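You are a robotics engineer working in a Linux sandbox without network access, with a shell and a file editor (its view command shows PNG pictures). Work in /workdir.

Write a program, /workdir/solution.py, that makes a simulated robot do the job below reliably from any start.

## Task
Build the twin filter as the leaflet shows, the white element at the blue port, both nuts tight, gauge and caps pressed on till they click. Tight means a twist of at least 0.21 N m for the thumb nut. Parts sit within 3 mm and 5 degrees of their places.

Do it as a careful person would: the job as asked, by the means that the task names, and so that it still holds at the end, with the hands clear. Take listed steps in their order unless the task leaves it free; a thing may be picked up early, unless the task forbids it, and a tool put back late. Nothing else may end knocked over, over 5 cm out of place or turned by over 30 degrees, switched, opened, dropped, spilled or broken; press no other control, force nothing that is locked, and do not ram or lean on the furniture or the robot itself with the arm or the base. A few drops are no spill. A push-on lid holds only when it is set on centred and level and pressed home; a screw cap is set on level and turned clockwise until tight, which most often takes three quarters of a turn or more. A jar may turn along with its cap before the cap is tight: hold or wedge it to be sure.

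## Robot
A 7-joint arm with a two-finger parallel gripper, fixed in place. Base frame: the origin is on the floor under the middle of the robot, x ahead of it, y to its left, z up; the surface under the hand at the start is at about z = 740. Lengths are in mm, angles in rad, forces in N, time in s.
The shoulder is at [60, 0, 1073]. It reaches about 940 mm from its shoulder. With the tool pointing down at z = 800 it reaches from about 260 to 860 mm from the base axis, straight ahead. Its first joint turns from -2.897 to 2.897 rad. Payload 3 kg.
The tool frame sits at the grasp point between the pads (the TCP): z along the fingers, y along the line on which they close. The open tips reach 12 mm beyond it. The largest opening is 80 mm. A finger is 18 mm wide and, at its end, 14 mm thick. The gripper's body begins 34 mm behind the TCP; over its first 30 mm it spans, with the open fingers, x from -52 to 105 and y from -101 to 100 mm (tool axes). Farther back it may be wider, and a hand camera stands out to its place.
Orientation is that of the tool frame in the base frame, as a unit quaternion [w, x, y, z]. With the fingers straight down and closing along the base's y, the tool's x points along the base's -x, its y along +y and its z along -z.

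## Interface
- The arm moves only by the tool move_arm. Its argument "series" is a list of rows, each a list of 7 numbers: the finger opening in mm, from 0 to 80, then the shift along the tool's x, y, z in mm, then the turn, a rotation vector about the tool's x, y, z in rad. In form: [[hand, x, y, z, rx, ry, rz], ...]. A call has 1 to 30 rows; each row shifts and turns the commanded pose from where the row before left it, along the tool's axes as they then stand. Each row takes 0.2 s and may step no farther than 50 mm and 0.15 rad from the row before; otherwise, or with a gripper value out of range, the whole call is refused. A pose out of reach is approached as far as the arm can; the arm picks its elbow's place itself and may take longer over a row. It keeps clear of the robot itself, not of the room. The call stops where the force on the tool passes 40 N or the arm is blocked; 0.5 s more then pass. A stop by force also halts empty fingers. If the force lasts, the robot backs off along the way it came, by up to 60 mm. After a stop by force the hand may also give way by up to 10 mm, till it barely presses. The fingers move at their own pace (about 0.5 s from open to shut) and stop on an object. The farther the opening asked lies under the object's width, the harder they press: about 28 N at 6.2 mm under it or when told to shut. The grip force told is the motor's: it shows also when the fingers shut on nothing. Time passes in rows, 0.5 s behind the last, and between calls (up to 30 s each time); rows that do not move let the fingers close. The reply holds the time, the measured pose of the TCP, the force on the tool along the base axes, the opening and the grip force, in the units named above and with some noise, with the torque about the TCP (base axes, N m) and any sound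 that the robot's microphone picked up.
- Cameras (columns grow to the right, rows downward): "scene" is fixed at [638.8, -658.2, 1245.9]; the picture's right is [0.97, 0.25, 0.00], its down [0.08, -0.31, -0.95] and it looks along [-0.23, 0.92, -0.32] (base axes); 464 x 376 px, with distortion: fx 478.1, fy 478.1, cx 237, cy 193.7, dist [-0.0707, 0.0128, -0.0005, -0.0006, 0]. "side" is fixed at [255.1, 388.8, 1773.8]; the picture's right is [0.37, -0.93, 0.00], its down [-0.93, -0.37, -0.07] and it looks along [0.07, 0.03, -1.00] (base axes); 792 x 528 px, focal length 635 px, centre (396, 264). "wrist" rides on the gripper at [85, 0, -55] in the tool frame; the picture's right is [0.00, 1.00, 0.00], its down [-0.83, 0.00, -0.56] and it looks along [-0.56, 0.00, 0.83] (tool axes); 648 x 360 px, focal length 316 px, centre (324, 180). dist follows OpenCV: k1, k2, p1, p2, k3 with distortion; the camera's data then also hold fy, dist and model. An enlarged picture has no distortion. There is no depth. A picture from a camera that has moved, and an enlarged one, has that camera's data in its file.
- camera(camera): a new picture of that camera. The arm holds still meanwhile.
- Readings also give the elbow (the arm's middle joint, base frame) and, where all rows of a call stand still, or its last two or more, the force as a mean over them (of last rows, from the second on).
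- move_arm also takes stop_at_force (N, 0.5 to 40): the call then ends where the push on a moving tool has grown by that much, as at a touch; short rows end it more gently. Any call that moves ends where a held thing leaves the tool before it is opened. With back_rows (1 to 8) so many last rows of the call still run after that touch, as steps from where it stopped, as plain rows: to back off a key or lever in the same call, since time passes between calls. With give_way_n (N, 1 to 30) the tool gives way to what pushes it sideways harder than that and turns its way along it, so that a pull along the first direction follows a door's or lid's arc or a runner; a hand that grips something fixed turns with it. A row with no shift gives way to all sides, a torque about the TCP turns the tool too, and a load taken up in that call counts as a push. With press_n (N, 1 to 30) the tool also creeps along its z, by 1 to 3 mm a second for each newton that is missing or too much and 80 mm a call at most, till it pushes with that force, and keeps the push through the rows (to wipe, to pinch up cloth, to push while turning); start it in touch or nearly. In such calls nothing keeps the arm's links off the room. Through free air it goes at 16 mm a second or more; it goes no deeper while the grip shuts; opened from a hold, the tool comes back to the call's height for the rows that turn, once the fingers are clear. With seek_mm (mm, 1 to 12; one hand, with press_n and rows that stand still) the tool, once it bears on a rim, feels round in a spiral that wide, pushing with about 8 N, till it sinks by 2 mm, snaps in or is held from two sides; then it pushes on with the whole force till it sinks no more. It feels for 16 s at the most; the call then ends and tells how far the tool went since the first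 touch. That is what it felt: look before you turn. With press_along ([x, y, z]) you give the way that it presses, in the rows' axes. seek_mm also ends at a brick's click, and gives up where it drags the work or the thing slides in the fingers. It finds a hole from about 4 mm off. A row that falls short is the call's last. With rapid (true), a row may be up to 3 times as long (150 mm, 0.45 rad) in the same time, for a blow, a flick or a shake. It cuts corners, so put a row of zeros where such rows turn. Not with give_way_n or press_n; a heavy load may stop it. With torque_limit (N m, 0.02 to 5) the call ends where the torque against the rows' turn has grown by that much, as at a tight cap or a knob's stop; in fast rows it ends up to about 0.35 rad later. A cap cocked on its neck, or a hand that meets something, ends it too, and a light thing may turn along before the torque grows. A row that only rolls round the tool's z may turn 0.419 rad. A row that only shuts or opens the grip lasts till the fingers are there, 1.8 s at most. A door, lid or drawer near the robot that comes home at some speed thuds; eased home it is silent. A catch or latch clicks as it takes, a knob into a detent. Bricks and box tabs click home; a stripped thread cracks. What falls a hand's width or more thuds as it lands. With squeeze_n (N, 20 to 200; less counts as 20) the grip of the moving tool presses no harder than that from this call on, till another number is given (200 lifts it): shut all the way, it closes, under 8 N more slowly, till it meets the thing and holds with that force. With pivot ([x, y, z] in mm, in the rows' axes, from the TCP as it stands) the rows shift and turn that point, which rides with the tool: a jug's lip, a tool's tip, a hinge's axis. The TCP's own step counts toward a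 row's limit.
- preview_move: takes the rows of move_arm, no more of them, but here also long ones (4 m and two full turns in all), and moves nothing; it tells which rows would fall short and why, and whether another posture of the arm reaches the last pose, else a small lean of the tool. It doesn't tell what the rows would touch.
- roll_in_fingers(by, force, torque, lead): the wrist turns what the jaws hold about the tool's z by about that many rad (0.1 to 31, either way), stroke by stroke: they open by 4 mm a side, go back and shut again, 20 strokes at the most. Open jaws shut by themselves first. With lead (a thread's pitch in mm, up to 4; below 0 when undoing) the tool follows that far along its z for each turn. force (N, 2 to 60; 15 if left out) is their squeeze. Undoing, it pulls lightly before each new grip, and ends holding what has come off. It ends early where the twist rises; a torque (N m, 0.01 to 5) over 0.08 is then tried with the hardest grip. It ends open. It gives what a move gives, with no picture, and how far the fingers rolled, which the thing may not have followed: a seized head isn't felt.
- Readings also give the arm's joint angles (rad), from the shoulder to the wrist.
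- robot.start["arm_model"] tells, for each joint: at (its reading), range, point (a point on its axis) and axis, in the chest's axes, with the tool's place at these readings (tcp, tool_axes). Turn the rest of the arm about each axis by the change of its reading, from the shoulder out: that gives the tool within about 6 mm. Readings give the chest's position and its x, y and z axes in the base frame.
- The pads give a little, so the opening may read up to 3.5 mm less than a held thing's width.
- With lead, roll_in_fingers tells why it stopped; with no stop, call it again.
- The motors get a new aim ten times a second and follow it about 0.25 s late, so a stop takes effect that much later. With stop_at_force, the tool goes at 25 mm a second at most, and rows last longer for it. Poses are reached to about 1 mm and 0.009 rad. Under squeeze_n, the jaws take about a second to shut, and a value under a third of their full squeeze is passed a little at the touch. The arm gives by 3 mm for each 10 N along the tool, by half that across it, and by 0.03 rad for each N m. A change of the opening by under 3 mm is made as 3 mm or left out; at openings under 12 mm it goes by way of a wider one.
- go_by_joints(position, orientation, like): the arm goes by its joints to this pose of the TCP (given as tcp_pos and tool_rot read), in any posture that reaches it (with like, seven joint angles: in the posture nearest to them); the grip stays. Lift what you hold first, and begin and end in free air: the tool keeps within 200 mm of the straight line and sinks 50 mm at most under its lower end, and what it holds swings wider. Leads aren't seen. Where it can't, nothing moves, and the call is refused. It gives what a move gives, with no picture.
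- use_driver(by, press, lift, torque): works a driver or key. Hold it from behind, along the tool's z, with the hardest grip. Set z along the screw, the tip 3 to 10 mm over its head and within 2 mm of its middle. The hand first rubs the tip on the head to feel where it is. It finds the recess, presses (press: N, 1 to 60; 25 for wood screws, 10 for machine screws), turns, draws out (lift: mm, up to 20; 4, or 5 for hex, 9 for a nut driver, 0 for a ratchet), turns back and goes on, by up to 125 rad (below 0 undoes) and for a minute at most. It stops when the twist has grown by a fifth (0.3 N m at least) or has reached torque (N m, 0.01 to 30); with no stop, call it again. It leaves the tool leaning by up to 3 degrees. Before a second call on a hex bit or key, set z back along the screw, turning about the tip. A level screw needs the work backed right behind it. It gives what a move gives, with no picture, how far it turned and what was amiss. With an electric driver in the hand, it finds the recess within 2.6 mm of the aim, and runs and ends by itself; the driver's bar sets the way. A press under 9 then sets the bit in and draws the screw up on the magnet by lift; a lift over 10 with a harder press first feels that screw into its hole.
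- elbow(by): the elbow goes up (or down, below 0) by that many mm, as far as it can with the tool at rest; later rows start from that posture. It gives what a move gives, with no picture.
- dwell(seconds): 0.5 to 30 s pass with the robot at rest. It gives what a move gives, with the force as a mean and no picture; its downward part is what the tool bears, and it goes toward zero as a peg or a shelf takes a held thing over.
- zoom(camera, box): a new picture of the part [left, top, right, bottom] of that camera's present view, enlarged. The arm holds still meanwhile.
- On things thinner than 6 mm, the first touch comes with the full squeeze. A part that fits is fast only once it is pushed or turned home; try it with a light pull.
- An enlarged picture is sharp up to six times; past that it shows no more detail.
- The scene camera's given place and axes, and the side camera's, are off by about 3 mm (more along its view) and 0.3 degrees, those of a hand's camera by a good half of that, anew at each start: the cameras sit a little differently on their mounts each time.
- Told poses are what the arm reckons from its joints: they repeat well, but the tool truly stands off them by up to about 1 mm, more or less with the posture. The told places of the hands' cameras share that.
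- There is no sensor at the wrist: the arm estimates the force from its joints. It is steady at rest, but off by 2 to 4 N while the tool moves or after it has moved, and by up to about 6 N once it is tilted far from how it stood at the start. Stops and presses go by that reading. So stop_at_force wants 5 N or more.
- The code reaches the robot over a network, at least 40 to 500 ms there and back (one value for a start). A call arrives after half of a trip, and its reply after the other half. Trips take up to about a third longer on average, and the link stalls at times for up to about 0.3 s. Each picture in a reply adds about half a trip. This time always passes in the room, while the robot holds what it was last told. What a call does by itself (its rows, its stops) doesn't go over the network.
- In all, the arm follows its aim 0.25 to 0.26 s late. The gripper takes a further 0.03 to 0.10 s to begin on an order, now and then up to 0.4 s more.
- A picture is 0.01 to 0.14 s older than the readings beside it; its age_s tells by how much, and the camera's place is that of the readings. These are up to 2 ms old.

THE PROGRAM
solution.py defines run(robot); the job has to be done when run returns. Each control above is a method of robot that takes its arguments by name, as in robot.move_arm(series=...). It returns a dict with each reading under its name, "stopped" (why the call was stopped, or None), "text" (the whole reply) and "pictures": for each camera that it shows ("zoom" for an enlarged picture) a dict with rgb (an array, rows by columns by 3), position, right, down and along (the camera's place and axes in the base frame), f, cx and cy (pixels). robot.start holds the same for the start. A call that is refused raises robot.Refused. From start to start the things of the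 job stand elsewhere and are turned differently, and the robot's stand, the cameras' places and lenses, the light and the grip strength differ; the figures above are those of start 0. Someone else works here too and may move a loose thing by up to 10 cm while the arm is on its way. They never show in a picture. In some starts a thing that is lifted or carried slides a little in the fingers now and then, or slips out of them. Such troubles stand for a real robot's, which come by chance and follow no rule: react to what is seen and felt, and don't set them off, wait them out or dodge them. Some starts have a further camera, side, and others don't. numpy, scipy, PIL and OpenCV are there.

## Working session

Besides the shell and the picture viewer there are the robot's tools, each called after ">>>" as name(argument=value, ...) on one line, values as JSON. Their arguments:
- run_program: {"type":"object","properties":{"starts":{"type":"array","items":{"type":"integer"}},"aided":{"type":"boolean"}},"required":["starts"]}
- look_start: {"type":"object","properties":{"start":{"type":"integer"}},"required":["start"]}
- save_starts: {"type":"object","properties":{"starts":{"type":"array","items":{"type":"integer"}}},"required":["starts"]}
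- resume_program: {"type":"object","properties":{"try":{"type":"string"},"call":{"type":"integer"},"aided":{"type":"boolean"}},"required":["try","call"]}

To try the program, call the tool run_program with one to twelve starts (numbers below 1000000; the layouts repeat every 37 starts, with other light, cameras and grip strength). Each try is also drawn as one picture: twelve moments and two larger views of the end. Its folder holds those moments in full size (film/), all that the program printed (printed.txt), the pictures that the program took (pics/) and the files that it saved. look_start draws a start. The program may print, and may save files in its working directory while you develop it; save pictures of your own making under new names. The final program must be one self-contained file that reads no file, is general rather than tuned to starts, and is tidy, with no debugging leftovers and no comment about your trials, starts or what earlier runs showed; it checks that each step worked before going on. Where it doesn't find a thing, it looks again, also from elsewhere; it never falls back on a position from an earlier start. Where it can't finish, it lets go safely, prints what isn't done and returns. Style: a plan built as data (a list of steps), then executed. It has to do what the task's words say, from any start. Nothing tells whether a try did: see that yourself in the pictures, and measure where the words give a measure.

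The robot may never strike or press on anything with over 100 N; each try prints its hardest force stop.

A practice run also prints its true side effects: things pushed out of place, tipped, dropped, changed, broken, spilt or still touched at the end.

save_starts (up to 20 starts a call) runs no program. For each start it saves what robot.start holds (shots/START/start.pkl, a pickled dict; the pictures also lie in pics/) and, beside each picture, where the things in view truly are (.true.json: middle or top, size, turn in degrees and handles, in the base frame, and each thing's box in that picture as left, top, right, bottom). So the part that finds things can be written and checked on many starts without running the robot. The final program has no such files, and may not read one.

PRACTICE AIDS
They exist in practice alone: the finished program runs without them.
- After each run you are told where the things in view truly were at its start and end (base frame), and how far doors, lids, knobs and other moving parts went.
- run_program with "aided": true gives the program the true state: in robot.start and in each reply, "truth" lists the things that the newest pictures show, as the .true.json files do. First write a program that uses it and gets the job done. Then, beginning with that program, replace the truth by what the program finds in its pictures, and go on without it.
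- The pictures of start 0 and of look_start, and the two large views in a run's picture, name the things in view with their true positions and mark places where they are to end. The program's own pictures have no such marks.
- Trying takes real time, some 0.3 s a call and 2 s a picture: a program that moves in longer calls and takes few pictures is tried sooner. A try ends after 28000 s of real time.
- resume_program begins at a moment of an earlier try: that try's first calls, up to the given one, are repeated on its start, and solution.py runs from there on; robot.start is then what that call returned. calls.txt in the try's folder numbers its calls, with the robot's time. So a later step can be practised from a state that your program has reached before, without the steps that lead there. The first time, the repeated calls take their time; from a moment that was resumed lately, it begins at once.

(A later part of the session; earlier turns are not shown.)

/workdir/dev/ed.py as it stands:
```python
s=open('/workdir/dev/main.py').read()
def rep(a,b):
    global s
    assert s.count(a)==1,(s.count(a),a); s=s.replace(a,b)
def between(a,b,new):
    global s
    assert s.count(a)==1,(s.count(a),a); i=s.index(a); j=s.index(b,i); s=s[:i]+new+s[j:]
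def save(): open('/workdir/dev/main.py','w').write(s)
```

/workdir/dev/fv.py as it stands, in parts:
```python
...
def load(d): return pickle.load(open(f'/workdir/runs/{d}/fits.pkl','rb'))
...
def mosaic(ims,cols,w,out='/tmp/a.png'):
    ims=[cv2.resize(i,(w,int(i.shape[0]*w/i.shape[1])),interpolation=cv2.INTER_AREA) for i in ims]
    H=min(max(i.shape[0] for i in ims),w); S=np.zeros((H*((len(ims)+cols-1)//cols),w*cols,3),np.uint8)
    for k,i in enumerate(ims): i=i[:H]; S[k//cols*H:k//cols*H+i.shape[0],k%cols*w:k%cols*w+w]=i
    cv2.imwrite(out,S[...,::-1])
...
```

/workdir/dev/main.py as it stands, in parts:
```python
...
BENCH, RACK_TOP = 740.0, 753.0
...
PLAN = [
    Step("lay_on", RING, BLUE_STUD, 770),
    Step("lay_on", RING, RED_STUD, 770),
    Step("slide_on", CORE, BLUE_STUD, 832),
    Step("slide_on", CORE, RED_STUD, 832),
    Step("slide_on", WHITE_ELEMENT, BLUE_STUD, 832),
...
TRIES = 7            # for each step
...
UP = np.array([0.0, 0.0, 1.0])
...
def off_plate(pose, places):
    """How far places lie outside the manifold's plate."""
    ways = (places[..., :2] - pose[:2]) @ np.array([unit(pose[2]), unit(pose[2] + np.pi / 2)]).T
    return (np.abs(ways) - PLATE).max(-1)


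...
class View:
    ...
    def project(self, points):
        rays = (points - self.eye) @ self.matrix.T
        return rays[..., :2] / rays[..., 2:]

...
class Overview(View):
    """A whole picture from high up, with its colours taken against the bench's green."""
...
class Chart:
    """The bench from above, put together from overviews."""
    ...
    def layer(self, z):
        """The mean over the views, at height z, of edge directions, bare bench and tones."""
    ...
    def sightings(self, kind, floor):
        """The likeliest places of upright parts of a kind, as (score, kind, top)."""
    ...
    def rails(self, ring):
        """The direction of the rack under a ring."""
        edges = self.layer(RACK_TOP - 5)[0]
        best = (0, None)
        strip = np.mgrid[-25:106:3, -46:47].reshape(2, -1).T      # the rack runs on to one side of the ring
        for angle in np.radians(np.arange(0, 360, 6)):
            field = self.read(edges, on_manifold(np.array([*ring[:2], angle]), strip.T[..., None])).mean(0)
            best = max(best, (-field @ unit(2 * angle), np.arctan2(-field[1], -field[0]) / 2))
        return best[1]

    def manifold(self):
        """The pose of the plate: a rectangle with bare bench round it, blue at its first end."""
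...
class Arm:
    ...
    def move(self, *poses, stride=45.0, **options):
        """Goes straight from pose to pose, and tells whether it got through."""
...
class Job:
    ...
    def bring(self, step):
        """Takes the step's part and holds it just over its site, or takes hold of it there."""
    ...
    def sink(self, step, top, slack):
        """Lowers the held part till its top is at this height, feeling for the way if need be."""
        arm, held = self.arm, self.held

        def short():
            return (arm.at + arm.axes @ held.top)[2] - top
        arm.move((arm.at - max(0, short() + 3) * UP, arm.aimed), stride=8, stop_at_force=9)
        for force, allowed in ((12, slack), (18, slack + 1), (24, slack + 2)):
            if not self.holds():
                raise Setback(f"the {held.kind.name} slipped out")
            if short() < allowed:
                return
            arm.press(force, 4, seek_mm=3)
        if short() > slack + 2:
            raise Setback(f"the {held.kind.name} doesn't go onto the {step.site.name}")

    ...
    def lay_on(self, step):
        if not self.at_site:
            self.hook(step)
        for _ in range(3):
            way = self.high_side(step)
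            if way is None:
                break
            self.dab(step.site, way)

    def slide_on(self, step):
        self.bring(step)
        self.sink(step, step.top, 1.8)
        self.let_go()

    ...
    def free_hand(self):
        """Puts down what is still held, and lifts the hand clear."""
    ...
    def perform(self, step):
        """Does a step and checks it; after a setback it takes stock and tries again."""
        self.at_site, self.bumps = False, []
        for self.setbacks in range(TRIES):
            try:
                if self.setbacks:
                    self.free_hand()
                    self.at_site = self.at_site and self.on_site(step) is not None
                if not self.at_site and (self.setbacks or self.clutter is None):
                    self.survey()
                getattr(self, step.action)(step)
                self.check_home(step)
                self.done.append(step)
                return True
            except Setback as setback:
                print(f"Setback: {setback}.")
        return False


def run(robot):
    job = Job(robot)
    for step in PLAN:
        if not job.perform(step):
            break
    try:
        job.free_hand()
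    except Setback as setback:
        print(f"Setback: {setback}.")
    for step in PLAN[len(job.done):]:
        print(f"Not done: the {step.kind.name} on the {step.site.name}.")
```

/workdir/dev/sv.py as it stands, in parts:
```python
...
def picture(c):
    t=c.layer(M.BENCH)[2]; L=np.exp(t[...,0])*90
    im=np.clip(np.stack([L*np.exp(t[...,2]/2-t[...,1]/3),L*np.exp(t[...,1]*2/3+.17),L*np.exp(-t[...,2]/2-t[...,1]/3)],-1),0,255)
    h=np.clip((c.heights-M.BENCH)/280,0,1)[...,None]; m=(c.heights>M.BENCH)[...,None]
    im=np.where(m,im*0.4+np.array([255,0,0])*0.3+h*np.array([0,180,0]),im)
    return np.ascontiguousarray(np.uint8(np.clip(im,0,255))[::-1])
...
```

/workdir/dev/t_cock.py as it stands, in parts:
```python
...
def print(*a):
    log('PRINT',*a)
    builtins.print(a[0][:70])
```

>>> run_program(starts=[54,56,39,40,42,45,48,49,50,51,53,55], aided=true)

```text
start 54: the program ran to its end; ended at 764 s after 357 calls; force stops 1, the hardest at 40 N; side effects: none; picture: runs/027_start54/film.png
truly, at the start (base frame, mm): filter manifold middle [299.0, 419.0, 802.0], turned 127.0 degrees; seal ring middle [377.0, 637.0, 755.0], turned -46.0 degrees; support core middle [212.0, 733.0, 767.0], turned 116.0 degrees; white filter element middle [477.0, 278.0, 767.0], turned -10.0 degrees; polished tube middle [136.0, 724.0, 775.0], turned -137.0 degrees; tube lid middle [170.0, 617.0, 748.0], turned -168.0 degrees; seal ring middle [432.0, 582.0, 755.0], turned -46.0 degrees; support core middle [486.0, 407.0, 767.0], turned -134.0 degrees; black filter element middle [89.0, 579.0, 767.0], turned 96.0 degrees; polished tube middle [539.0, 143.0, 775.0], turned -52.0 degrees; tube lid middle [409.0, 205.0, 748.0], turned 78.0 degrees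; thumb nut middle [284.0, 687.0, 749.0], turned -154.0 degrees; blue port cap middle [340.0, 532.0, 751.0], turned -48.0 degrees; thumb nut middle [608.0, 413.0, 749.0], turned 79.0 degrees; red port cap middle [575.0, 347.0, 751.0], turned -18.0 degrees; pressure gauge middle [567.0, 220.0, 756.0], turned -150.0 degrees
truly, at the end (base frame, mm): filter manifold middle [298.0, 419.0, 802.0], turned 127.0 degrees; seal ring middle [255.0, 455.0, 768.0], turned -44.0 degrees; support core middle [255.0, 456.0, 805.0], turned 86.0 degrees; white filter element middle [323.0, 368.0, 805.0], turned 10.0 degrees; polished tube middle [256.0, 456.0, 805.0], turned -157.0 degrees; tube lid middle [322.0, 368.0, 841.0], turned 168.0 degrees; seal ring middle [322.0, 368.0, 768.0], turned -31.0 degrees; support core middle [322.0, 368.0, 805.0], turned -142.0 degrees; black filter element middle [256.0, 457.0, 805.0], turned 68.0 degrees; polished tube middle [322.0, 368.0, 805.0], turned -16.0 degrees; tube lid middle [256.0, 455.0, 841.0], turned 114.0 degrees; thumb nut middle [255.0, 455.0, 857.0], turned 133.0 degrees; blue port cap middle [360.0, 318.0, 782.0], turned 88.0 degrees; thumb nut middle [322.0, 368.0, 857.0], turned 31.0 degrees; red port cap middle [217.0, 505.0, 782.0], turned 103.0 degrees; pressure gauge middle [322.0, 437.0, 788.0], turned -134.0 degrees

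start 56: the program ran to its end; ended at 854 s after 343 calls; force stops 0; side effects: none; picture: runs/027_start56/film.png
truly, at the start (base frame, mm): filter manifold middle [300.0, 392.0, 802.0], turned 105.0 degrees; seal ring middle [406.0, 533.0, 755.0], turned -30.0 degrees; support core middle [284.0, 617.0, 767.0], turned 46.0 degrees; white filter element middle [509.0, 236.0, 767.0], turned -153.0 degrees; polished tube middle [65.0, 772.0, 775.0], turned -136.0 degrees; tube lid middle [3.0, 581.0, 748.0], turned 7.0 degrees; seal ring middle [473.0, 494.0, 755.0], turned -30.0 degrees; support core middle [539.0, 98.0, 767.0], turned -114.0 degrees; black filter element middle [139.0, 594.0, 767.0], turned 41.0 degrees; polished tube middle [440.0, 178.0, 775.0], turned 60.0 degrees; tube lid middle [625.0, 138.0, 748.0], turned -68.0 degrees; thumb nut middle [225.0, 667.0, 749.0], turned 39.0 degrees; blue port cap middle [379.0, 639.0, 751.0], turned 151.0 degrees; thumb nut middle [555.0, 379.0, 749.0], turned 126.0 degrees; red port cap middle [508.0, 337.0, 751.0], turned -74.0 degrees; pressure gauge middle [649.0, 323.0, 756.0], turned 78.0 degrees
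truly, at the end (base frame, mm): filter manifold middle [300.0, 392.0, 802.0], turned 105.0 degrees; seal ring middle [274.0, 441.0, 768.0], turned -26.0 degrees; support core middle [302.0, 335.0, 805.0], turned 33.0 degrees; white filter element middle [303.0, 335.0, 805.0], turned -130.0 degrees; polished tube middle [303.0, 336.0, 805.0], turned -173.0 degrees; tube lid middle [275.0, 441.0, 841.0], turned -26.0 degrees; seal ring middle [302.0, 335.0, 768.0], turned -23.0 degrees; support core middle [275.0, 442.0, 805.0], turned -57.0 degrees; black filter element middle [274.0, 442.0, 805.0], turned 22.0 degrees; polished tube middle [275.0, 441.0, 805.0], turned 100.0 degrees; tube lid middle [303.0, 335.0, 841.0], turned -29.0 degrees; thumb nut middle [302.0, 335.0, 857.0], turned -38.0 degrees; blue port cap middle [318.0, 274.0, 782.0], turned 23.0 degrees; thumb nut middle [274.0, 442.0, 857.0], turned 85.0 degrees; red port cap middle [258.0, 503.0, 782.0], turned 43.0 degrees; pressure gauge middle [329.0, 399.0, 788.0], turned 150.0 degrees

start 39: the program ran to its end; ended at 833 s after 374 calls; force stops 0; side effects: none; picture: runs/027_start39/film.png
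truly, at the start (base frame, mm): filter manifold middle [414.0, 462.0, 802.0], turned -44.0 degrees; seal ring middle [508.0, 618.0, 755.0], turned -46.0 degrees; support core middle [493.0, 540.0, 767.0], turned -45.0 degrees; white filter element middle [533.0, 266.0, 767.0], turned 86.0 degrees; polished tube middle [92.0, 660.0, 775.0], turned -46.0 degrees; tube lid middle [320.0, 389.0, 748.0], turned -143.0 degrees; seal ring middle [563.0, 562.0, 755.0], turned -46.0 degrees; support core middle [621.0, 431.0, 767.0], turned -36.0 degrees; black filter element middle [228.0, 605.0, 767.0], turned 119.0 degrees; polished tube middle [388.0, 332.0, 775.0], turned -40.0 degrees; tube lid middle [778.0, 309.0, 748.0], turned 90.0 degrees; thumb nut middle [256.0, 687.0, 749.0], turned -129.0 degrees; blue port cap middle [418.0, 677.0, 751.0], turned -157.0 degrees; thumb nut middle [709.0, 465.0, 749.0], turned 132.0 degrees; red port cap middle [576.0, 470.0, 751.0], turned -180.0 degrees; pressure gauge middle [586.0, 356.0, 756.0], turned 58.0 degrees
truly, at the end (base frame, mm): filter manifold middle [414.0, 462.0, 802.0], turned -44.0 degrees; seal ring middle [461.0, 432.0, 768.0], turned -79.0 degrees; support core middle [382.0, 509.0, 805.0], turned -39.0 degrees; white filter element middle [383.0, 509.0, 805.0], turned 110.0 degrees; polished tube middle [462.0, 433.0, 805.0], turned -86.0 degrees; tube lid middle [462.0, 432.0, 841.0], turned -151.0 degrees; seal ring middle [382.0, 508.0, 768.0], turned -39.0 degrees; support core middle [461.0, 433.0, 805.0], turned -29.0 degrees; black filter element middle [461.0, 434.0, 805.0], turned 91.0 degrees; polished tube middle [382.0, 508.0, 805.0], turned -33.0 degrees; tube lid middle [382.0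, 509.0, 841.0], turned 124.0 degrees; thumb nut middle [382.0, 509.0, 857.0], turned 133.0 degrees; blue port cap middle [337.0, 552.0, 782.0], turned 159.0 degrees; thumb nut middle [462.0, 432.0, 857.0], turned 82.0 degrees; red port cap middle [507.0, 389.0, 782.0], turned 96.0 degrees; pressure gauge middle [393.0, 440.0, 788.0], turned -110.0 degrees
Setback: the thumb nut has moved.

start 40: the program ran to its end; ended at 895 s after 398 calls; force stops 0; side effects: none; picture: runs/027_start40/film.png
truly, at the start (base frame, mm): filter manifold middle [274.0, 387.0, 802.0], turned -45.0 degrees; seal ring middle [303.0, 579.0, 755.0], turned -22.0 degrees; support core middle [53.0, 523.0, 767.0], turned 140.0 degrees; white filter element middle [433.0, 119.0, 767.0], turned -119.0 degrees; polished tube middle [196.0, 691.0, 775.0], turned 133.0 degrees; tube lid middle [82.0, 691.0, 748.0], turned 130.0 degrees; seal ring middle [376.0, 550.0, 755.0], turned -22.0 degrees; support core middle [383.0, 407.0, 767.0], turned -22.0 degrees; black filter element middle [91.0, 425.0, 767.0], turned -25.0 degrees; polished tube middle [265.0, 222.0, 775.0], turned 28.0 degrees; tube lid middle [486.0, 351.0, 748.0], turned 133.0 degrees; thumb nut middle [266.0, 718.0, 749.0], turned 19.0 degrees; blue port cap middle [300.0, 472.0, 751.0], turned -63.0 degrees; thumb nut middle [534.0, 259.0, 749.0], turned 115.0 degrees; red port cap middle [409.0, 442.0, 751.0], turned -159.0 degrees; pressure gauge middle [594.0, 204.0, 756.0], turned 59.0 degrees
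truly, at the end (base frame, mm): filter manifold middle [274.0, 386.0, 802.0], turned -44.0 degrees; seal ring middle [243.0, 433.0, 768.0], turned -109.0 degrees; support core middle [322.0, 357.0, 805.0], turned 102.0 degrees; white filter element middle [243.0, 433.0, 805.0], turned -78.0 degrees; polished tube middle [243.0, 433.0, 805.0], turned 117.0 degrees; tube lid middle [322.0, 356.0, 841.0], turned 95.0 degrees; seal ring middle [321.0, 356.0, 768.0], turned -77.0 degrees; support core middle [243.0, 433.0, 805.0], turned -7.0 degrees; black filter element middle [322.0, 357.0, 805.0], turned -57.0 degrees; polished tube middle [322.0, 357.0, 805.0], turned 31.0 degrees; tube lid middle [243.0, 433.0, 841.0], turned 162.0 degrees; thumb nut middle [322.0, 356.0, 857.0], turned -70.0 degrees; blue port cap middle [198.0, 477.0, 782.0], turned 37.0 degrees; thumb nut middle [243.0, 433.0, 857.0], turned 85.0 degrees; red port cap middle [367.0, 312.0, 782.0], turned 22.0 degrees; pressure gauge middle [253.0, 364.0, 788.0], turned -127.0 degrees
Setback: the seal ring has moved.

start 42: the program ran to its end; ended at 840 s after 360 calls; force stops 0; side effects: none; picture: runs/027_start42/film.png
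truly, at the start (base frame, mm): filter manifold middle [524.0, 137.0, 802.0], turned -91.0 degrees; seal ring middle [664.0, 131.0, 755.0], turned -107.0 degrees; support core middle [406.0, 221.0, 767.0], turned 2.0 degrees; white filter element middle [595.0, -117.0, 767.0], turned 120.0 degrees; polished tube middle [713.0, 330.0, 775.0], turned 18.0 degrees; tube lid middle [496.0, 477.0, 748.0], turned -12.0 degrees; seal ring middle [640.0, 56.0, 755.0], turned -107.0 degrees; support core middle [467.0, -79.0, 767.0], turned 36.0 degrees; black filter element middle [481.0, 341.0, 767.0], turned -32.0 degrees; polished tube middle [698.0, -325.0, 775.0], turned 119.0 degrees; tube lid middle [409.0, -203.0, 748.0], turned 41.0 degrees; thumb nut middle [630.0, 308.0, 749.0], turned -116.0 degrees; blue port cap middle [648.0, 227.0, 751.0], turned -1.0 degrees; thumb nut middle [755.0, -124.0, 749.0], turned 49.0 degrees; red port cap middle [636.0, -30.0, 751.0], turned 132.0 degrees; pressure gauge middle [512.0, -253.0, 756.0], turned 105.0 degrees
truly, at the end (base frame, mm): filter manifold middle [524.0, 137.0, 802.0], turned -91.0 degrees; seal ring middle [538.0, 191.0, 768.0], turned -145.0 degrees; support core middle [535.0, 82.0, 805.0], turned -22.0 degrees; white filter element middle [538.0, 191.0, 805.0], turned 147.0 degrees; polished tube middle [536.0, 81.0, 805.0], turned -15.0 degrees; tube lid middle [538.0, 191.0, 841.0], turned -36.0 degrees; seal ring middle [536.0, 81.0, 768.0], turned 167.0 degrees; support core middle [538.0, 191.0, 805.0], turned 64.0 degrees; black filter element middle [536.0, 83.0, 805.0], turned -60.0 degrees; polished tube middle [538.0, 192.0, 805.0], turned 166.0 degrees; tube lid middle [535.0, 82.0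, 841.0], turned 81.0 degrees; thumb nut middle [537.0, 192.0, 857.0], turned 177.0 degrees; blue port cap middle [538.0, 255.0, 782.0], turned 50.0 degrees; thumb nut middle [535.0, 82.0, 857.0], turned 7.0 degrees; red port cap middle [534.0, 19.0, 782.0], turned -13.0 degrees; pressure gauge middle [494.0, 137.0, 788.0], turned -150.0 degrees

start 45: the program ran to its end; ended at 929 s after 403 calls; force stops 0; side effects: none; picture: runs/027_start45/film.png
truly, at the start (base frame, mm): filter manifold middle [387.0, -253.0, 802.0], turned -131.0 degrees; seal ring middle [530.0, -361.0, 755.0], turned -118.0 degrees; support core middle [660.0, -56.0, 767.0], turned -65.0 degrees; white filter element middle [155.0, -327.0, 767.0], turned 151.0 degrees; polished tube middle [753.0, -92.0, 775.0], turned -3.0 degrees; tube lid middle [560.0, -84.0, 748.0], turned -157.0 degrees; seal ring middle [493.0, -430.0, 755.0], turned -118.0 degrees; support core middle [465.0, -508.0, 767.0], turned 156.0 degrees; black filter element middle [467.0, 2.0, 767.0], turned 75.0 degrees; polished tube middle [265.0, -472.0, 775.0], turned 125.0 degrees; tube lid middle [94.0, -389.0, 748.0], turned -49.0 degrees; thumb nut middle [634.0, -297.0, 749.0], turned 35.0 degrees; blue port cap middle [516.0, -261.0, 751.0], turned -35.0 degrees; thumb nut middle [293.0, -633.0, 749.0], turned 35.0 degrees; red port cap middle [364.0, -501.0, 751.0], turned 81.0 degrees; pressure gauge middle [217.0, -712.0, 756.0], turned -11.0 degrees
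truly, at the end (base frame, mm): filter manifold middle [386.0, -253.0, 802.0], turned -131.0 degrees; seal ring middle [359.0, -303.0, 768.0], turned -103.0 degrees; support core middle [360.0, -303.0, 805.0], turned -89.0 degrees; white filter element middle [431.0, -221.0, 805.0], turned 170.0 degrees; polished tube middle [360.0, -303.0, 805.0], turned -54.0 degrees; tube lid middle [431.0, -219.0, 841.0], turned 179.0 degrees; seal ring middle [431.0, -219.0, 768.0], turned -109.0 degrees; support core middle [431.0, -220.0, 805.0], turned 175.0 degrees; black filter element middle [361.0, -303.0, 805.0], turned 47.0 degrees; polished tube middle [431.0, -220.0, 805.0], turned 160.0 degrees; tube lid middle [360.0, -303.0, 841.0], turned -10.0 degrees; thumb nut middle [431.0, -219.0, 857.0], turned -30.0 degrees; blue port cap middle [472.0, -171.0, 782.0], turned 122.0 degrees; thumb nut middle [360.0, -303.0, 857.0], turned -8.0 degrees; red port cap middle [319.0, -351.0, 782.0], turned -60.0 degrees; pressure gauge middle [364.0, -234.0, 788.0], turned -79.0 degrees
Setback: the arm didn't get through (stopped in row 4: the held thing left the tool; the commanded pose is now the measured one).

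start 48: the program ran to its end; ended at 859 s after 398 calls; force stops 1, the hardest at 40 N; side effects: none; picture: runs/027_start48/film.png
truly, at the start (base frame, mm): filter manifold middle [466.0, -41.0, 802.0], turned -90.0 degrees; seal ring middle [650.0, -35.0, 755.0], turned -84.0 degrees; support core middle [419.0, 150.0, 767.0], turned 27.0 degrees; white filter element middle [365.0, -173.0, 767.0], turned 133.0 degrees; polished tube middle [378.0, 276.0, 775.0], turned 8.0 degrees; tube lid middle [675.0, 174.0, 748.0], turned 143.0 degrees; seal ring middle [658.0, -113.0, 755.0], turned -84.0 degrees; support core middle [546.0, 1.0, 767.0], turned -119.0 degrees; black filter element middle [481.0, 161.0, 767.0], turned 164.0 degrees; polished tube middle [678.0, -309.0, 775.0], turned -179.0 degrees; tube lid middle [304.0, 34.0, 748.0], turned -104.0 degrees; thumb nut middle [484.0, 267.0, 749.0], turned -100.0 degrees; blue port cap middle [575.0, 51.0, 751.0], turned -159.0 degrees; thumb nut middle [588.0, -278.0, 749.0], turned 157.0 degrees; red port cap middle [582.0, -117.0, 751.0], turned -102.0 degrees; pressure gauge middle [481.0, -353.0, 756.0], turned -78.0 degrees
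truly, at the end (base frame, mm): filter manifold middle [465.0, -41.0, 802.0], turned -89.0 degrees; seal ring middle [478.0, -96.0, 768.0], turned -120.0 degrees; support core middle [478.0, -96.0, 805.0], turned -12.0 degrees; white filter element middle [476.0, 13.0, 805.0], turned 160.0 degrees; polished tube middle [478.0, -96.0, 805.0], turned -44.0 degrees; tube lid middle [476.0, 13.0, 841.0], turned 129.0 degrees; seal ring middle [476.0, 14.0, 768.0], turned -55.0 degrees; support core middle [476.0, 13.0, 805.0], turned -108.0 degrees; black filter element middle [479.0, -97.0, 805.0], turned 131.0 degrees; polished tube middle [476.0, 13.0, 805.0], turned -164.0 degrees; tube lid middle [478.0, -97.0, 841.0], turned -123.0 degrees; thumb nut middle [478.0, -96.0, 857.0], turned 151.0 degrees; blue port cap middle [475.0, 77.0, 782.0], turned -6.0 degrees; thumb nut middle [476.0, 14.0, 857.0], turned 94.0 degrees; red port cap middle [478.0, -159.0, 782.0], turned 82.0 degrees; pressure gauge middle [435.0, -42.0, 788.0], turned -98.0 degrees
Setback: the lid has moved.

start 49: the program ran to its end; ended at 850 s after 380 calls; force stops 0; side effects: none; picture: runs/027_start49/film.png
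truly, at the start (base frame, mm): filter manifold middle [354.0, 451.0, 802.0], turned 102.0 degrees; seal ring middle [477.0, 630.0, 755.0], turned -59.0 degrees; support core middle [141.0, 516.0, 767.0], turned -162.0 degrees; white filter element middle [515.0, 345.0, 767.0], turned 147.0 degrees; polished tube middle [38.0, 684.0, 775.0], turned 79.0 degrees; tube lid middle [96.0, 801.0, 748.0], turned -81.0 degrees; seal ring middle [518.0, 563.0, 755.0], turned -59.0 degrees; support core middle [479.0, 207.0, 767.0], turned -75.0 degrees; black filter element middle [265.0, 626.0, 767.0], turned 45.0 degrees; polished tube middle [623.0, 353.0, 775.0], turned 76.0 degrees; tube lid middle [603.0, 190.0, 748.0], turned 162.0 degrees; thumb nut middle [213.0, 777.0, 749.0], turned 99.0 degrees; blue port cap middle [354.0, 749.0, 751.0], turned -28.0 degrees; thumb nut middle [645.0, 274.0, 749.0], turned 42.0 degrees; red port cap middle [661.0, 497.0, 751.0], turned 108.0 degrees; pressure gauge middle [786.0, 354.0, 756.0], turned 87.0 degrees
truly, at the end (base frame, mm): filter manifold middle [354.0, 451.0, 802.0], turned 102.0 degrees; seal ring middle [353.0, 394.0, 768.0], turned 173.0 degrees; support core middle [354.0, 395.0, 805.0], turned 170.0 degrees; white filter element middle [355.0, 395.0, 805.0], turned 163.0 degrees; polished tube middle [354.0, 395.0, 805.0], turned 38.0 degrees; tube lid middle [331.0, 502.0, 841.0], turned -104.0 degrees; seal ring middle [330.0, 502.0, 768.0], turned -52.0 degrees; support core middle [330.0, 502.0, 805.0], turned -38.0 degrees; black filter element middle [331.0, 502.0, 805.0], turned 32.0 degrees; polished tube middle [331.0, 502.0, 805.0], turned 105.0 degrees; tube lid middle [354.0, 394.0,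 841.0], turned -163.0 degrees; thumb nut middle [330.0, 502.0, 857.0], turned 34.0 degrees; blue port cap middle [366.0, 333.0, 782.0], turned 108.0 degrees; thumb nut middle [353.0, 395.0, 857.0], turned 8.0 degrees; red port cap middle [317.0, 564.0, 782.0], turned -141.0 degrees; pressure gauge middle [383.0, 457.0, 788.0], turned 42.0 degrees

start 50: the program ran to its end; ended at 1199 s after 495 calls; force stops 0; side effects: none; picture: runs/027_start50/film.png
truly, at the start (base frame, mm): filter manifold middle [376.0, 481.0, 802.0], turned 136.0 degrees; seal ring middle [515.0, 623.0, 755.0], turned -61.0 degrees; support core middle [369.0, 807.0, 767.0], turned 175.0 degrees; white filter element middle [575.0, 378.0, 767.0], turned 86.0 degrees; polished tube middle [159.0, 829.0, 775.0], turned 98.0 degrees; tube lid middle [203.0, 596.0, 748.0], turned 13.0 degrees; seal ring middle [553.0, 554.0, 755.0], turned -61.0 degrees; support core middle [543.0, 446.0, 767.0], turned -73.0 degrees; black filter element middle [281.0, 759.0, 767.0], turned -29.0 degrees; polished tube middle [518.0, 285.0, 775.0], turned -60.0 degrees; tube lid middle [708.0, 165.0, 748.0], turned -63.0 degrees; thumb nut middle [332.0, 681.0, 749.0], turned -92.0 degrees; blue port cap middle [417.0, 712.0, 751.0], turned -69.0 degrees; thumb nut middle [657.0, 487.0, 749.0], turned -51.0 degrees; red port cap middle [616.0, 445.0, 751.0], turned 131.0 degrees; pressure gauge middle [682.0, 359.0, 756.0], turned 161.0 degrees
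truly, at the end (base frame, mm): filter manifold middle [375.0, 480.0, 802.0], turned 137.0 degrees; seal ring middle [327.0, 509.0, 768.0], turned -41.0 degrees; support core middle [326.0, 509.0, 805.0], turned 147.0 degrees; white filter element middle [407.0, 434.0, 805.0], turned 88.0 degrees; polished tube middle [327.0, 509.0, 805.0], turned 83.0 degrees; tube lid middle [407.0, 434.0, 841.0], turned -10.0 degrees; seal ring middle [407.0, 433.0, 768.0], turned -75.0 degrees; support core middle [406.0, 433.0, 805.0], turned -82.0 degrees; black filter element middle [327.0, 509.0, 805.0], turned -49.0 degrees; polished tube middle [407.0, 434.0, 805.0], turned -40.0 degrees; tube lid middle [327.0, 509.0, 841.0], turned -23.0 degrees; thumb nut middle [407.0, 434.0, 857.0], turned -162.0 degrees; blue port cap middle [452.0, 390.0, 782.0], turned 111.0 degrees; thumb nut middle [327.0, 509.0, 857.0], turned 156.0 degrees; red port cap middle [281.0, 552.0, 782.0], turned -49.0 degrees; pressure gauge middle [395.0, 502.0, 788.0], turned 157.0 degrees
Setback: the arm didn't get through (stopped in row 8: the held thing left the tool; the commanded pose is now the measured one).
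Setback: the thumb nut has moved.
Setback: the arm didn't get through (stopped in row 4: the held thing left the tool; the commanded pose is now the measured one).

start 51: the program ran to its end; ended at 915 s after 436 calls; force stops 0; side effects: none; picture: runs/027_start51/film.png
truly, at the start (base frame, mm): filter manifold middle [425.0, 414.0, 802.0], turned 137.0 degrees; seal ring middle [496.0, 525.0, 755.0], turned -26.0 degrees; support core middle [265.0, 446.0, 767.0], turned 26.0 degrees; white filter element middle [577.0, 213.0, 767.0], turned -100.0 degrees; polished tube middle [120.0, 696.0, 775.0], turned -95.0 degrees; tube lid middle [435.0, 625.0, 748.0], turned -169.0 degrees; seal ring middle [566.0, 491.0, 755.0], turned -26.0 degrees; support core middle [700.0, 299.0, 767.0], turned -126.0 degrees; black filter element middle [250.0, 507.0, 767.0], turned -37.0 degrees; polished tube middle [817.0, 242.0, 775.0], turned -41.0 degrees; tube lid middle [662.0, 118.0, 748.0], turned -118.0 degrees; thumb nut middle [345.0, 681.0, 749.0], turned -91.0 degrees; blue port cap middle [564.0, 621.0, 751.0], turned 119.0 degrees; thumb nut middle [651.0, 534.0, 749.0], turned 70.0 degrees; red port cap middle [652.0, 379.0, 751.0], turned 173.0 degrees; pressure gauge middle [860.0, 386.0, 756.0], turned 52.0 degrees
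truly, at the end (base frame, mm): filter manifold middle [425.0, 414.0, 802.0], turned 137.0 degrees; seal ring middle [377.0, 443.0, 768.0], turned -20.0 degrees; support core middle [377.0, 444.0, 805.0], turned 20.0 degrees; white filter element middle [458.0, 368.0, 805.0], turned -68.0 degrees; polished tube middle [457.0, 369.0, 805.0], turned -131.0 degrees; tube lid middle [456.0, 368.0, 841.0], turned 174.0 degrees; seal ring middle [457.0, 367.0, 768.0], turned -18.0 degrees; support core middle [457.0, 368.0, 805.0], turned -104.0 degrees; black filter element middle [377.0, 445.0, 805.0], turned -59.0 degrees; polished tube middle [377.0, 444.0, 805.0], turned -5.0 degrees; tube lid middle [377.0, 443.0, 841.0], turned -74.0 degrees; thumb nut middle [457.0, 368.0, 857.0], turned 164.0 degrees; blue port cap middle [503.0, 325.0, 782.0], turned -76.0 degrees; thumb nut middle [377.0, 443.0, 857.0], turned -8.0 degrees; red port cap middle [331.0, 487.0, 782.0], turned -78.0 degrees; pressure gauge middle [446.0, 436.0, 788.0], turned -80.0 degrees
Setback: the gauge has moved.

start 53: the program ran to its end; ended at 1000 s after 459 calls; force stops 0; side effects: none; picture: runs/027_start53/film.png
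truly, at the start (base frame, mm): filter manifold middle [357.0, 440.0, 802.0], turned 157.0 degrees; seal ring middle [549.0, 501.0, 755.0], turned -43.0 degrees; support core middle [386.0, 645.0, 767.0], turned -49.0 degrees; white filter element middle [559.0, 356.0, 767.0], turned -114.0 degrees; polished tube middle [149.0, 806.0, 775.0], turned -102.0 degrees; tube lid middle [380.0, 769.0, 748.0], turned 2.0 degrees; seal ring middle [606.0, 448.0, 755.0], turned -43.0 degrees; support core middle [615.0, 568.0, 767.0], turned -101.0 degrees; black filter element middle [206.0, 614.0, 767.0], turned -34.0 degrees; polished tube middle [513.0, 228.0, 775.0], turned -67.0 degrees; tube lid middle [702.0, 195.0, 748.0], turned -19.0 degrees; thumb nut middle [434.0, 570.0, 749.0], turned 50.0 degrees; blue port cap middle [479.0, 657.0, 751.0], turned -177.0 degrees; thumb nut middle [665.0, 368.0, 749.0], turned 97.0 degrees; red port cap middle [725.0, 452.0, 751.0], turned 53.0 degrees; pressure gauge middle [774.0, 358.0, 756.0], turned 97.0 degrees
truly, at the end (base frame, mm): filter manifold middle [357.0, 439.0, 802.0], turned 158.0 degrees; seal ring middle [404.0, 406.0, 768.0], turned -125.0 degrees; support core middle [403.0, 407.0, 805.0], turned -72.0 degrees; white filter element middle [404.0, 407.0, 805.0], turned -98.0 degrees; polished tube middle [302.0, 448.0, 805.0], turned -113.0 degrees; tube lid middle [302.0, 448.0, 841.0], turned -15.0 degrees; seal ring middle [302.0, 448.0, 768.0], turned -18.0 degrees; support core middle [303.0, 449.0, 805.0], turned -84.0 degrees; black filter element middle [303.0, 449.0, 805.0], turned -46.0 degrees; polished tube middle [404.0, 407.0, 805.0], turned -45.0 degrees; tube lid middle [404.0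, 407.0, 841.0], turned 13.0 degrees; thumb nut middle [403.0, 407.0, 857.0], turned -18.0 degrees; blue port cap middle [462.0, 382.0, 782.0], turned 23.0 degrees; thumb nut middle [302.0, 449.0, 857.0], turned 60.0 degrees; red port cap middle [244.0, 473.0, 782.0], turned 100.0 degrees; pressure gauge middle [369.0, 466.0, 788.0], turned 117.0 degrees
Setback: the arm didn't get through (stopped in row 4: the held thing left the tool; the commanded pose is now the measured one).
Setback: the gauge has moved.

start 55: the program ran to its end; ended at 1070 s after 374 calls; force stops 0; side effects: none; picture: runs/027_start55/film.png
truly, at the start (base frame, mm): filter manifold middle [351.0, 396.0, 802.0], turned -42.0 degrees; seal ring middle [447.0, 502.0, 755.0], turned -43.0 degrees; support core middle [128.0, 425.0, 767.0], turned -84.0 degrees; white filter element middle [455.0, 129.0, 767.0], turned -51.0 degrees; polished tube middle [6.0, 574.0, 775.0], turned 158.0 degrees; tube lid middle [297.0, 764.0, 748.0], turned -29.0 degrees; seal ring middle [504.0, 449.0, 755.0], turned -43.0 degrees; support core middle [556.0, 372.0, 767.0], turned -39.0 degrees; black filter element middle [136.0, 525.0, 767.0], turned -116.0 degrees; polished tube middle [669.0, 140.0, 775.0], turned -54.0 degrees; tube lid middle [233.0, 354.0, 748.0], turned -112.0 degrees; thumb nut middle [250.0, 621.0, 749.0], turned 80.0 degrees; blue port cap middle [370.0, 526.0, 751.0], turned 43.0 degrees; thumb nut middle [582.0, 284.0, 749.0], turned -153.0 degrees; red port cap middle [616.0, 236.0, 751.0], turned 178.0 degrees; pressure gauge middle [695.0, 322.0, 756.0], turned -73.0 degrees
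truly, at the end (base frame, mm): filter manifold middle [350.0, 395.0, 802.0], turned -42.0 degrees; seal ring middle [318.0, 440.0, 768.0], turned -107.0 degrees; support core middle [399.0, 366.0, 805.0], turned -117.0 degrees; white filter element middle [316.0, 440.0, 805.0], turned -10.0 degrees; polished tube middle [316.0, 440.0, 805.0], turned 121.0 degrees; tube lid middle [316.0, 441.0, 841.0], turned -45.0 degrees; seal ring middle [400.0, 367.0, 768.0], turned -145.0 degrees; support core middle [316.0, 441.0, 805.0], turned -14.0 degrees; black filter element middle [398.0, 366.0, 805.0], turned -152.0 degrees; polished tube middle [398.0, 368.0, 805.0], turned -19.0 degrees; tube lid middle [399.0, 368.0, 841.0], turned -128.0 degrees; thumb nut middle [399.0, 367.0, 857.0], turned -7.0 degrees; blue port cap middle [270.0, 482.0, 782.0], turned 42.0 degrees; thumb nut middle [317.0, 440.0, 857.0], turned 166.0 degrees; red port cap middle [446.0, 325.0, 782.0], turned 115.0 degrees; pressure gauge middle [330.0, 372.0, 788.0], turned 111.0 degrees
```

```bash
cd /workdir/runs; for d in 027_start54 027_start48; do grep -B6 -A4 "passed it" $d/log.txt | cut -c1-200; echo; done; grep -c "HIGH [0-9]" 027_*/log.txt | tr '\n' ' '; grep -h "seek_mm" 027_*/log.txt | awk '{print $5,$6}' | sort | uniq -c; grep -h "SHORT\|go_b" 027_*/log.txt 022_*/log.txt | cut -c1-220 | head -20
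```

```text
 508.1    fit see_held (4.2, 0) d [ 0.   0.4 -0.2] tilt 0.009 share 0.42
 508.1   held [-0.22  0.   -2.6 ] lean 0.00 top z 895.9 truth d [0.18 0.69] z [879.0, 896.0] tilt 0
 508.1    fit find (4.4, 0.3) d [ 0.8 -0.6  0. ] tilt 0.000 share 0.47
 508.1    fit find (3, 0) d [-0.6  0.2  0. ] tilt 0.000 share 0.37
 511.1    #284 move {'stop_at_force': 9} [255.3 455.4 870.8] F [0.1, -0.2, 0.8] gap 29.3 stopped in row 3: the force on the tool changed by 
 571.8    #285 roll {'by': 31, 'lead': 1.25, 'torque': 0.35} [255.2 455.8 868.2] F [-1.3, 0.2, 0.0] gap 45.4  {'fingers rolled': 16.755, 'strokes': 6}
 626.0    #286 roll {'by': 31, 'lead': 1.25, 'torque': 0.35} [255.1 455.8 865.3] F [-1.2, -3.1, 1.7] gap 29.3 the force on the tool passed its limit at 40 N (the readings are from after the stop); the
 674.0    #287 roll {'by': 31, 'lead': 1.25, 'torque': 0.35} [255.5 455.  863.7] F [-0.7, 0.2, -0.7] gap 44.9 the twist at the wrist rose to the torque asked for {'fingers rolled': 10.158, 'strokes': 
 675.2    #288 move  [255.5 455.  863.7] F [-0.8, 0.1, -0.6] gap 38.9  
 678.3    fit on_site (4.2, 0) d [ 0.4 -0.8 -4.4] tilt 0.000 share 0.53
 678.3   SITE thumb nut -0.4 truth d [ 0.32 -0.1 ] z [849.0, 866.0] tilt 0

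 188.8   grasped [-0.95  0.    0.  ] lean -0.00 top z 795.0 truth d [-0.32 -0.  ] z [740.0, 795.0] tilt 0
 188.8   att r/twist/lean [416.06  -0.45  -0.  ] room 14.5
 193.8    fit see_held (10.6, 1) d [-0.  -0.6  0.4] tilt -0.007 share 0.54
 193.8   held [-0.95  0.    0.  ] lean -0.00 top z 934.9 truth d [0.22 0.08] z [880.0, 935.0] tilt 1
 193.8    fit find (4.6, 1.4) d [-0.4 -0.2  0. ] tilt 0.000 share 0.41
 193.8    fit find (3, 0) d [0.2 0.2 0. ] tilt 0.000 share 0.40
 200.7    #148 move {'stop_at_force': 9} [475.9  13.1 832.2] F [0.5, 0.4, -0.7] gap 41.0 stopped in row 13: the force on the tool passed it 
 201.9    #149 move  [475.8  13.1 832.1] F [0.5, 0.8, -1.0] gap 51.0  
 205.4    fit on_site (10.6, 1) d [ 0.  -1.  -4.6] tilt 0.000 share 0.55
 205.4   SITE white element -0.6 truth d [ 0.3  -0.51] z [777.0, 832.0] tilt 0
 205.4 STEP #154 black element stud at the red port [-0.347, -0.012, 0.342, 2.543, 0.01, 0.613, 0.396]

027_start39/log.txt:0 027_start40/log.txt:0 027_start42/log.txt:0 027_start45/log.txt:0 027_start48/log.txt:0 027_start49/log.txt:0 027_start50/log.txt:0 027_start51/log.txt:0 027_start53/log.txt:0 027_start54/log.txt:0 027_start55/log.txt:0 027_start56/log.txt:0      17 12, 'seek_mm':
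 142.1    #76 go_b {'q0': [-0.571, 0.944, 1.888, 2.243, -0.895, 1.4, -2.429], 'q': [1.213, -0.19, -0.157, 2.313, -0.035, 1.018, -3.072]} [ 298.4  416.6 1059.9] F [1.1, 0.4, 0.5] gap 0.0  
 864.6    #375 go_b {'q0': [0.38, -0.328, 0.946, 2.3, 0.305, 1.056, -1.805], 'q': [1.337, -0.188, 0.044, 2.314, 0.007, 1.014, -1.573]} [ 150.1  471.4 1059.7] F [0.4, 0.3, 1.0] gap 29.6  
 913.6    #404 go_b {'q0': [-0.883, 0.447, 2.028, 2.29, -0.447, 1.103, -1.267], 'q': [1.011, -0.187, 0.044, 2.311, 0.007, 1.018, -1.613]} [ 297.1  418.2 1060. ] F [1.1, 0.4, -0.3] gap 46.6  
  90.4    #41 go_b {'q0': [-0.993, 0.461, 2.019, 2.292, -0.468, 1.108, 1.862], 'q': [0.63, -0.194, 0.29, 2.311, 0.07, 1.019, 1.449]} [ 346.6  385.5 1059.6] F [-1.6, 0.8, 0.6] gap 0.0  
  63.8    #37 go_b {'q0': [-1.086, 0.347, 2.157, 2.299, -0.332, 1.066, 1.749], 'q': [0.796, -0.188, 0.206, 2.307, 0.038, 1.021, 1.47]} [ 316.1  406.9 1059.9] F [1.2, 0.1, -1.6] gap 0.0  
  68.9    #39 go_b {'q0': [-0.906, 0.461, 2.032, 2.297, -0.459, 1.105, 1.854], 'q': [0.796, -0.194, 0.23, 2.314, 0.052, 1.014, 1.461]} [ 304.6  412.8 1059.4] F [-0.5, 1.2, 0.0] gap 0.0  
 253.3    #145 go_b {'q0': [-1.669, 0.525, 1.979, 2.286, -0.532, 1.141, 1.904], 'q': [-0.042, -0.194, 0.234, 2.313, 0.051, 1.019, 1.461]} [ 530.2   95.3 1059.7] F [1.1, 0.7, -1.1] gap 0.0  
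  61.4    #39 go_b {'q0': [0.098, -0.332, 0.96, 2.302, 0.307, 1.056, 1.258], 'q': [0.878, -0.195, 0.23, 2.314, 0.058, 1.018, 1.456]} [ 270.1  431.3 1060.5] F [-1.2, -1.1, -1.4] gap 0.0  
  89.4    #41 go_b {'q0': [-1.005, 0.445, 2.042, 2.297, -0.447, 1.096, 1.84], 'q': [0.773, -0.192, 0.169, 2.314, 0.04, 1.018, 1.468]} [ 339.   390.2 1060.2] F [1.1, 1.2, 0.4] gap 0.0  
 373.5    #163 go_b {'q0': [-1.943, 0.45, 2.035, 2.297, -0.452, 1.098, 1.847], 'q': [-0.262, -0.194, 0.257, 2.313, 0.054, 1.018, 1.463]} [ 539.9    2.1 1059.8] F [-0.8, 1.9, -0.1] gap 0.0  
  94.2    #59 go_b {'q0': [-0.194, -0.365, 1.009, 2.3, 0.354, 1.07, -1.852], 'q': [0.918, -0.188, -0.035, 2.314, -0.009, 1.014, -1.569]} [ 365.7  370.1 1059.9] F [0.1, -0.3, -0.3] gap 13.2  
 274.8    #154 go_b {'q0': [-0.675, 0.576, 1.948, 2.278, -0.579, 1.166, -1.079], 'q': [1.126, -0.187, 0.023, 2.313, 0.003, 1.018, -1.522]} [ 256.5  438.  1059.8] F [-0.1, -1.0, -0.1] gap 29.2  
  61.4    #39 go_b {'q0': [-0.942, 0.476, 2.011, 2.293, -0.483, 1.112, 1.869], 'q': [0.785, -0.194, 0.182, 2.314, 0.037, 1.016, 1.478]} [ 329.5  397.  1060.6] F [0.8, -0.4, 0.0] gap 0.0  
 399.7    #276 go_b {'q0': [-1.655, 0.353, 2.161, 2.302, -0.333, 1.063, 1.756], 'q': [0.276, -0.192, 0.164, 2.314, 0.038, 1.016, 1.471]} [ 492.5  206.9 1059.9] F [1.0, 0.5, 0.5] gap 0.0  
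  72.0    #39 go_b {'q0': [-1.157, 0.368, 2.131, 2.3, -0.358, 1.068, 1.77], 'q': [0.639, -0.192, 0.26, 2.311, 0.056, 1.021, 1.463]} [ 355.4  378.7 1059.8] F [-1.0, 1.0, -1.7] gap 0.0  
  62.6    #39 go_b {'q0': [-0.106, -0.4, 1.056, 2.297, 0.394, 1.08, 1.192], 'q': [0.791, -0.194, 0.225, 2.316, 0.051, 1.014, 1.457]} [ 310.1  409.4 1059.6] F [2.2, 1.2, 2.9] gap 0.0  
```

```bash
cd /workdir/dev; python - <<'E'
from ed import *
rep('''        arm.move((arm.at - max(0, short() + 3) * UP, arm.aimed), stride=8, stop_at_force=9)
''','''        for rest, stride in ((8, 8), (-3, 2)):
            if short() > rest and not arm.move((arm.at - (short() - rest) * UP, arm.aimed),
                                               stride=stride, stop_at_force=9):
                break
''')
rep('''        edges = self.layer(RACK_TOP - 5)[0]
        best = (0, None)
''','''        edges, best = self.layer(RACK_TOP - 5)[0], (0, 0.0)
''')
rep('''        self.bring(step)
        arm.sounds = ""
''','''        if not self.at_site:
            arm.sounds = ""
        self.bring(step)
''')
between("            except Setback as setback:\n                print(f\"Setback: {setback}.\")\n        return False","    for step in PLAN[len",'''            except (Setback, self.arm.robot.Refused) as setback:
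                print(f"Setback: {setback}.")
        return False

    def withdraw(self):
        for self.setbacks in range(TRIES):
            with suppress(Setback, self.arm.robot.Refused):
                self.free_hand()
                return
        print("Not done: moving the hand clear.")


def run(robot):
    job = Job(robot)
    for step in PLAN:
        if not job.perform(step):
            break
    job.withdraw()
''')
save()
E
awk 'length>120{print FILENAME": "FNR": "length}' main.py; python -m pyflakes main.py 2>&1 | head; python -m pycodestyle --max-line-length=120 main.py 2>&1 | head; tail -50 main.py
```

```text
python3.13: No module named pyflakes
python3.13: No module named pycodestyle
        self.let_go()
        if not clicked:
            raise Setback(f"the {step.kind.name} didn't click")

    # -------------------------------------------------------------- running the plan

    def free_hand(self):
        """Puts down what is still held, and lifts the hand clear."""
        arm = self.arm
        if self.holds():
            self.at_site = False
            self.set_aside()
        self.held = None
        arm.hold(min(80, arm.gap + 8))
        arm.rise(CRUISE)

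    def perform(self, step):
        """Does a step and checks it; after a setback it takes stock and tries again."""
        self.at_site, self.bumps = False, []
        for self.setbacks in range(TRIES):
            try:
                if self.setbacks:
                    self.free_hand()
                    self.at_site = self.at_site and self.on_site(step) is not None
                if not self.at_site and (self.setbacks or self.clutter is None):
                    self.survey()
                getattr(self, step.action)(step)
                self.check_home(step)
                self.done.append(step)
                return True
            except (Setback, self.arm.robot.Refused) as setback:
                print(f"Setback: {setback}.")
        return False

    def withdraw(self):
        for self.setbacks in range(TRIES):
            with suppress(Setback, self.arm.robot.Refused):
                self.free_hand()
                return
        print("Not done: moving the hand clear.")


def run(robot):
    job = Job(robot)
    for step in PLAN:
        if not job.perform(step):
            break
    job.withdraw()
    for step in PLAN[len(job.done):]:
        print(f"Not done: the {step.kind.name} on the {step.site.name}.")
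```

```bash
cd /workdir/runs; for d in 018_* 019_* 02*_*; do grep -m1 "survey cpu" $d/log.txt; done | awk '{print $5,$6,$7,$8}' | sort | uniq -c; cat > ../dev/t4.py <<'E'
from fv import *
import collections
cv2.setNumThreads(1)
D=collections.defaultdict(list); MS=[]
for d in sys.argv[1:]:
    f=load(d)[0]
    if f['who']!='survey': continue
    V=[];g=None
    for p,t in zip(f['pics'],f['tools']):
        v=M.Overview({**p,'rgb':cv2.imdecode(p['rgb'],1)},t,np.zeros(6),g); g=v.green; V.append(v)
    c=M.Chart(V); man=c.manifold()
    S=[one for kind in M.KINDS for fl in ((M.RACK_TOP,M.BENCH) if kind is M.RING else (M.BENCH,)) for one in c.sightings(kind,fl)]
    miss=[k for k in M.KINDS for _ in range(k.count)]; parts=[]; rival=[]
    for sc,k,top in sorted(S,key=lambda o:-o[0]):
        tk=[p for p in parts if np.linalg.norm((top-p[2])[:2])<0.8*(k.radius+p[1].radius)]
        if M.off_plate(man,top)<=0: continue
        if k in miss and not tk: miss.remove(k); parts.append((sc,k,top)); D[k.name].append(sc)
        elif not tk: D['free rival '+k.name].append(sc)
        elif tk[0][1] is not k and k in miss: D['close '+k.name+' on '+tk[0][1].name].append(sc-tk[0][0])
for k,v in sorted(D.items()): print(k,len(v),np.sort(v)[:3],np.sort(v)[-3:])
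E
python ../dev/t4.py 022_* 027_*
```

```text
     51 15 []  
black element 20 [0.6  0.68 0.69] [0.85 0.86 0.86]
blue cap 20 [0.71 0.85 0.86] [0.91 0.92 0.93]
close black element on seal ring 1 [-0.32] [-0.32]
close support core on white element 1 [-0.34] [-0.34]
free rival blue cap 8 [0.43 0.44 0.44] [0.47 0.47 0.49]
free rival lid 1 [0.48] [0.48]
free rival support core 1 [0.43] [0.43]
gauge 20 [0.78 0.78 0.79] [0.84 0.89 0.9 ]
lid 40 [0.47 0.59 0.62] [0.9  0.9  0.92]
red cap 20 [0.77 0.86 0.86] [0.91 0.91 0.91]
seal ring 40 [0.89 0.89 0.9 ] [0.93 0.93 0.93]
support core 40 [0.5  0.59 0.64] [0.88 0.89 0.94]
thumb nut 40 [0.78 0.8  0.81] [0.92 0.92 0.95]
tube 40 [0.58 0.77 0.79] [0.9 0.9 0.9]
white element 20 [0.59 0.69 0.7 ] [0.93 0.94 0.95]
```

```bash
cd /workdir/runs; sed -e 's/D\[k.name\].append(sc)/D[k.name].append(sc); sc<0.63 and print(d,k.name,round(sc,2),top,len(V))/' -e "s/elif not tk: D/elif not tk and k.name!='blue cap' and print(d,'rival',k.name,round(sc,2),top): D/" -e '$d' ../dev/t4.py > ../dev/t5.py; python ../dev/t5.py 022_* 027_*
```

```text
022_start0 lid 0.59 [305.5 220.2 756. ] 7
022_start15 lid 0.62 [497.8 150.3 756. ] 7
022_start15 support core 0.5 [244.3 319.8 795. ] 7
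022_start4 rival support core 0.43 [891.7 551.3 795. ]Traceback (most recent call last):
  File "/workdir/runs/../dev/t5.py", line 19, in <module>
    elif tk[0][1] is not k and k in miss: D['close '+k.name+' on '+tk[0][1].name].append(sc-tk[0][0])
         ~~^^^
IndexError: list index out of range
```

```bash
cd /workdir/runs; sed -i "s/elif tk\[0\]\[1\]/elif tk and tk[0][1]/" ../dev/t5.py; python ../dev/t5.py 022_* 027_*
```

```text
022_start0 lid 0.59 [305.5 220.2 756. ] 7
022_start15 lid 0.62 [497.8 150.3 756. ] 7
022_start15 support core 0.5 [244.3 319.8 795. ] 7
022_start4 rival support core 0.43 [891.7 551.3 795. ]
022_start7 rival lid 0.48 [735.  482.2 756. ]
022_start9 lid 0.62 [358.7 196.8 756. ] 7
027_start40 black element 0.6 [ 89.2 429.4 795. ] 7
027_start40 white element 0.59 [437.2 120.4 795. ] 7
027_start40 support core 0.59 [383.2 409.9 795. ] 7
027_start40 tube 0.58 [267.7 226.9 810. ] 7
027_start48 lid 0.47 [306.   34.7 756. ] 7
```

```bash
cd /workdir/dev; python - <<'E'
from fv import *
ims=[]
for d,p in (('027_start48',[306,34.7,756]),('022_start15',[244.3,319.8,795])):
    f=load(d)[0]; row=[]
    for pic,t in zip(f['pics'],f['tools']):
        v=M.Overview({**pic,'rgb':cv2.imdecode(pic['rgb'],1)},t,np.zeros(6)); u=v.project(np.array(p,float))
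        im=v.picture['rgb'].copy(); cv2.circle(im,(int(u[0]),int(u[1])),30,(255,0,255),2)
        if 0<u[0]<648 and 0<u[1]<360: row.append(im)
    print(d,len(row)); ims+=(row+[np.zeros_like(im)]*3)[:3] if len(row)<4 else row[len(row)//2-1:len(row)//2+2]
mosaic(ims,3,480)
E
```

```text
027_start48 7
022_start15 4
```

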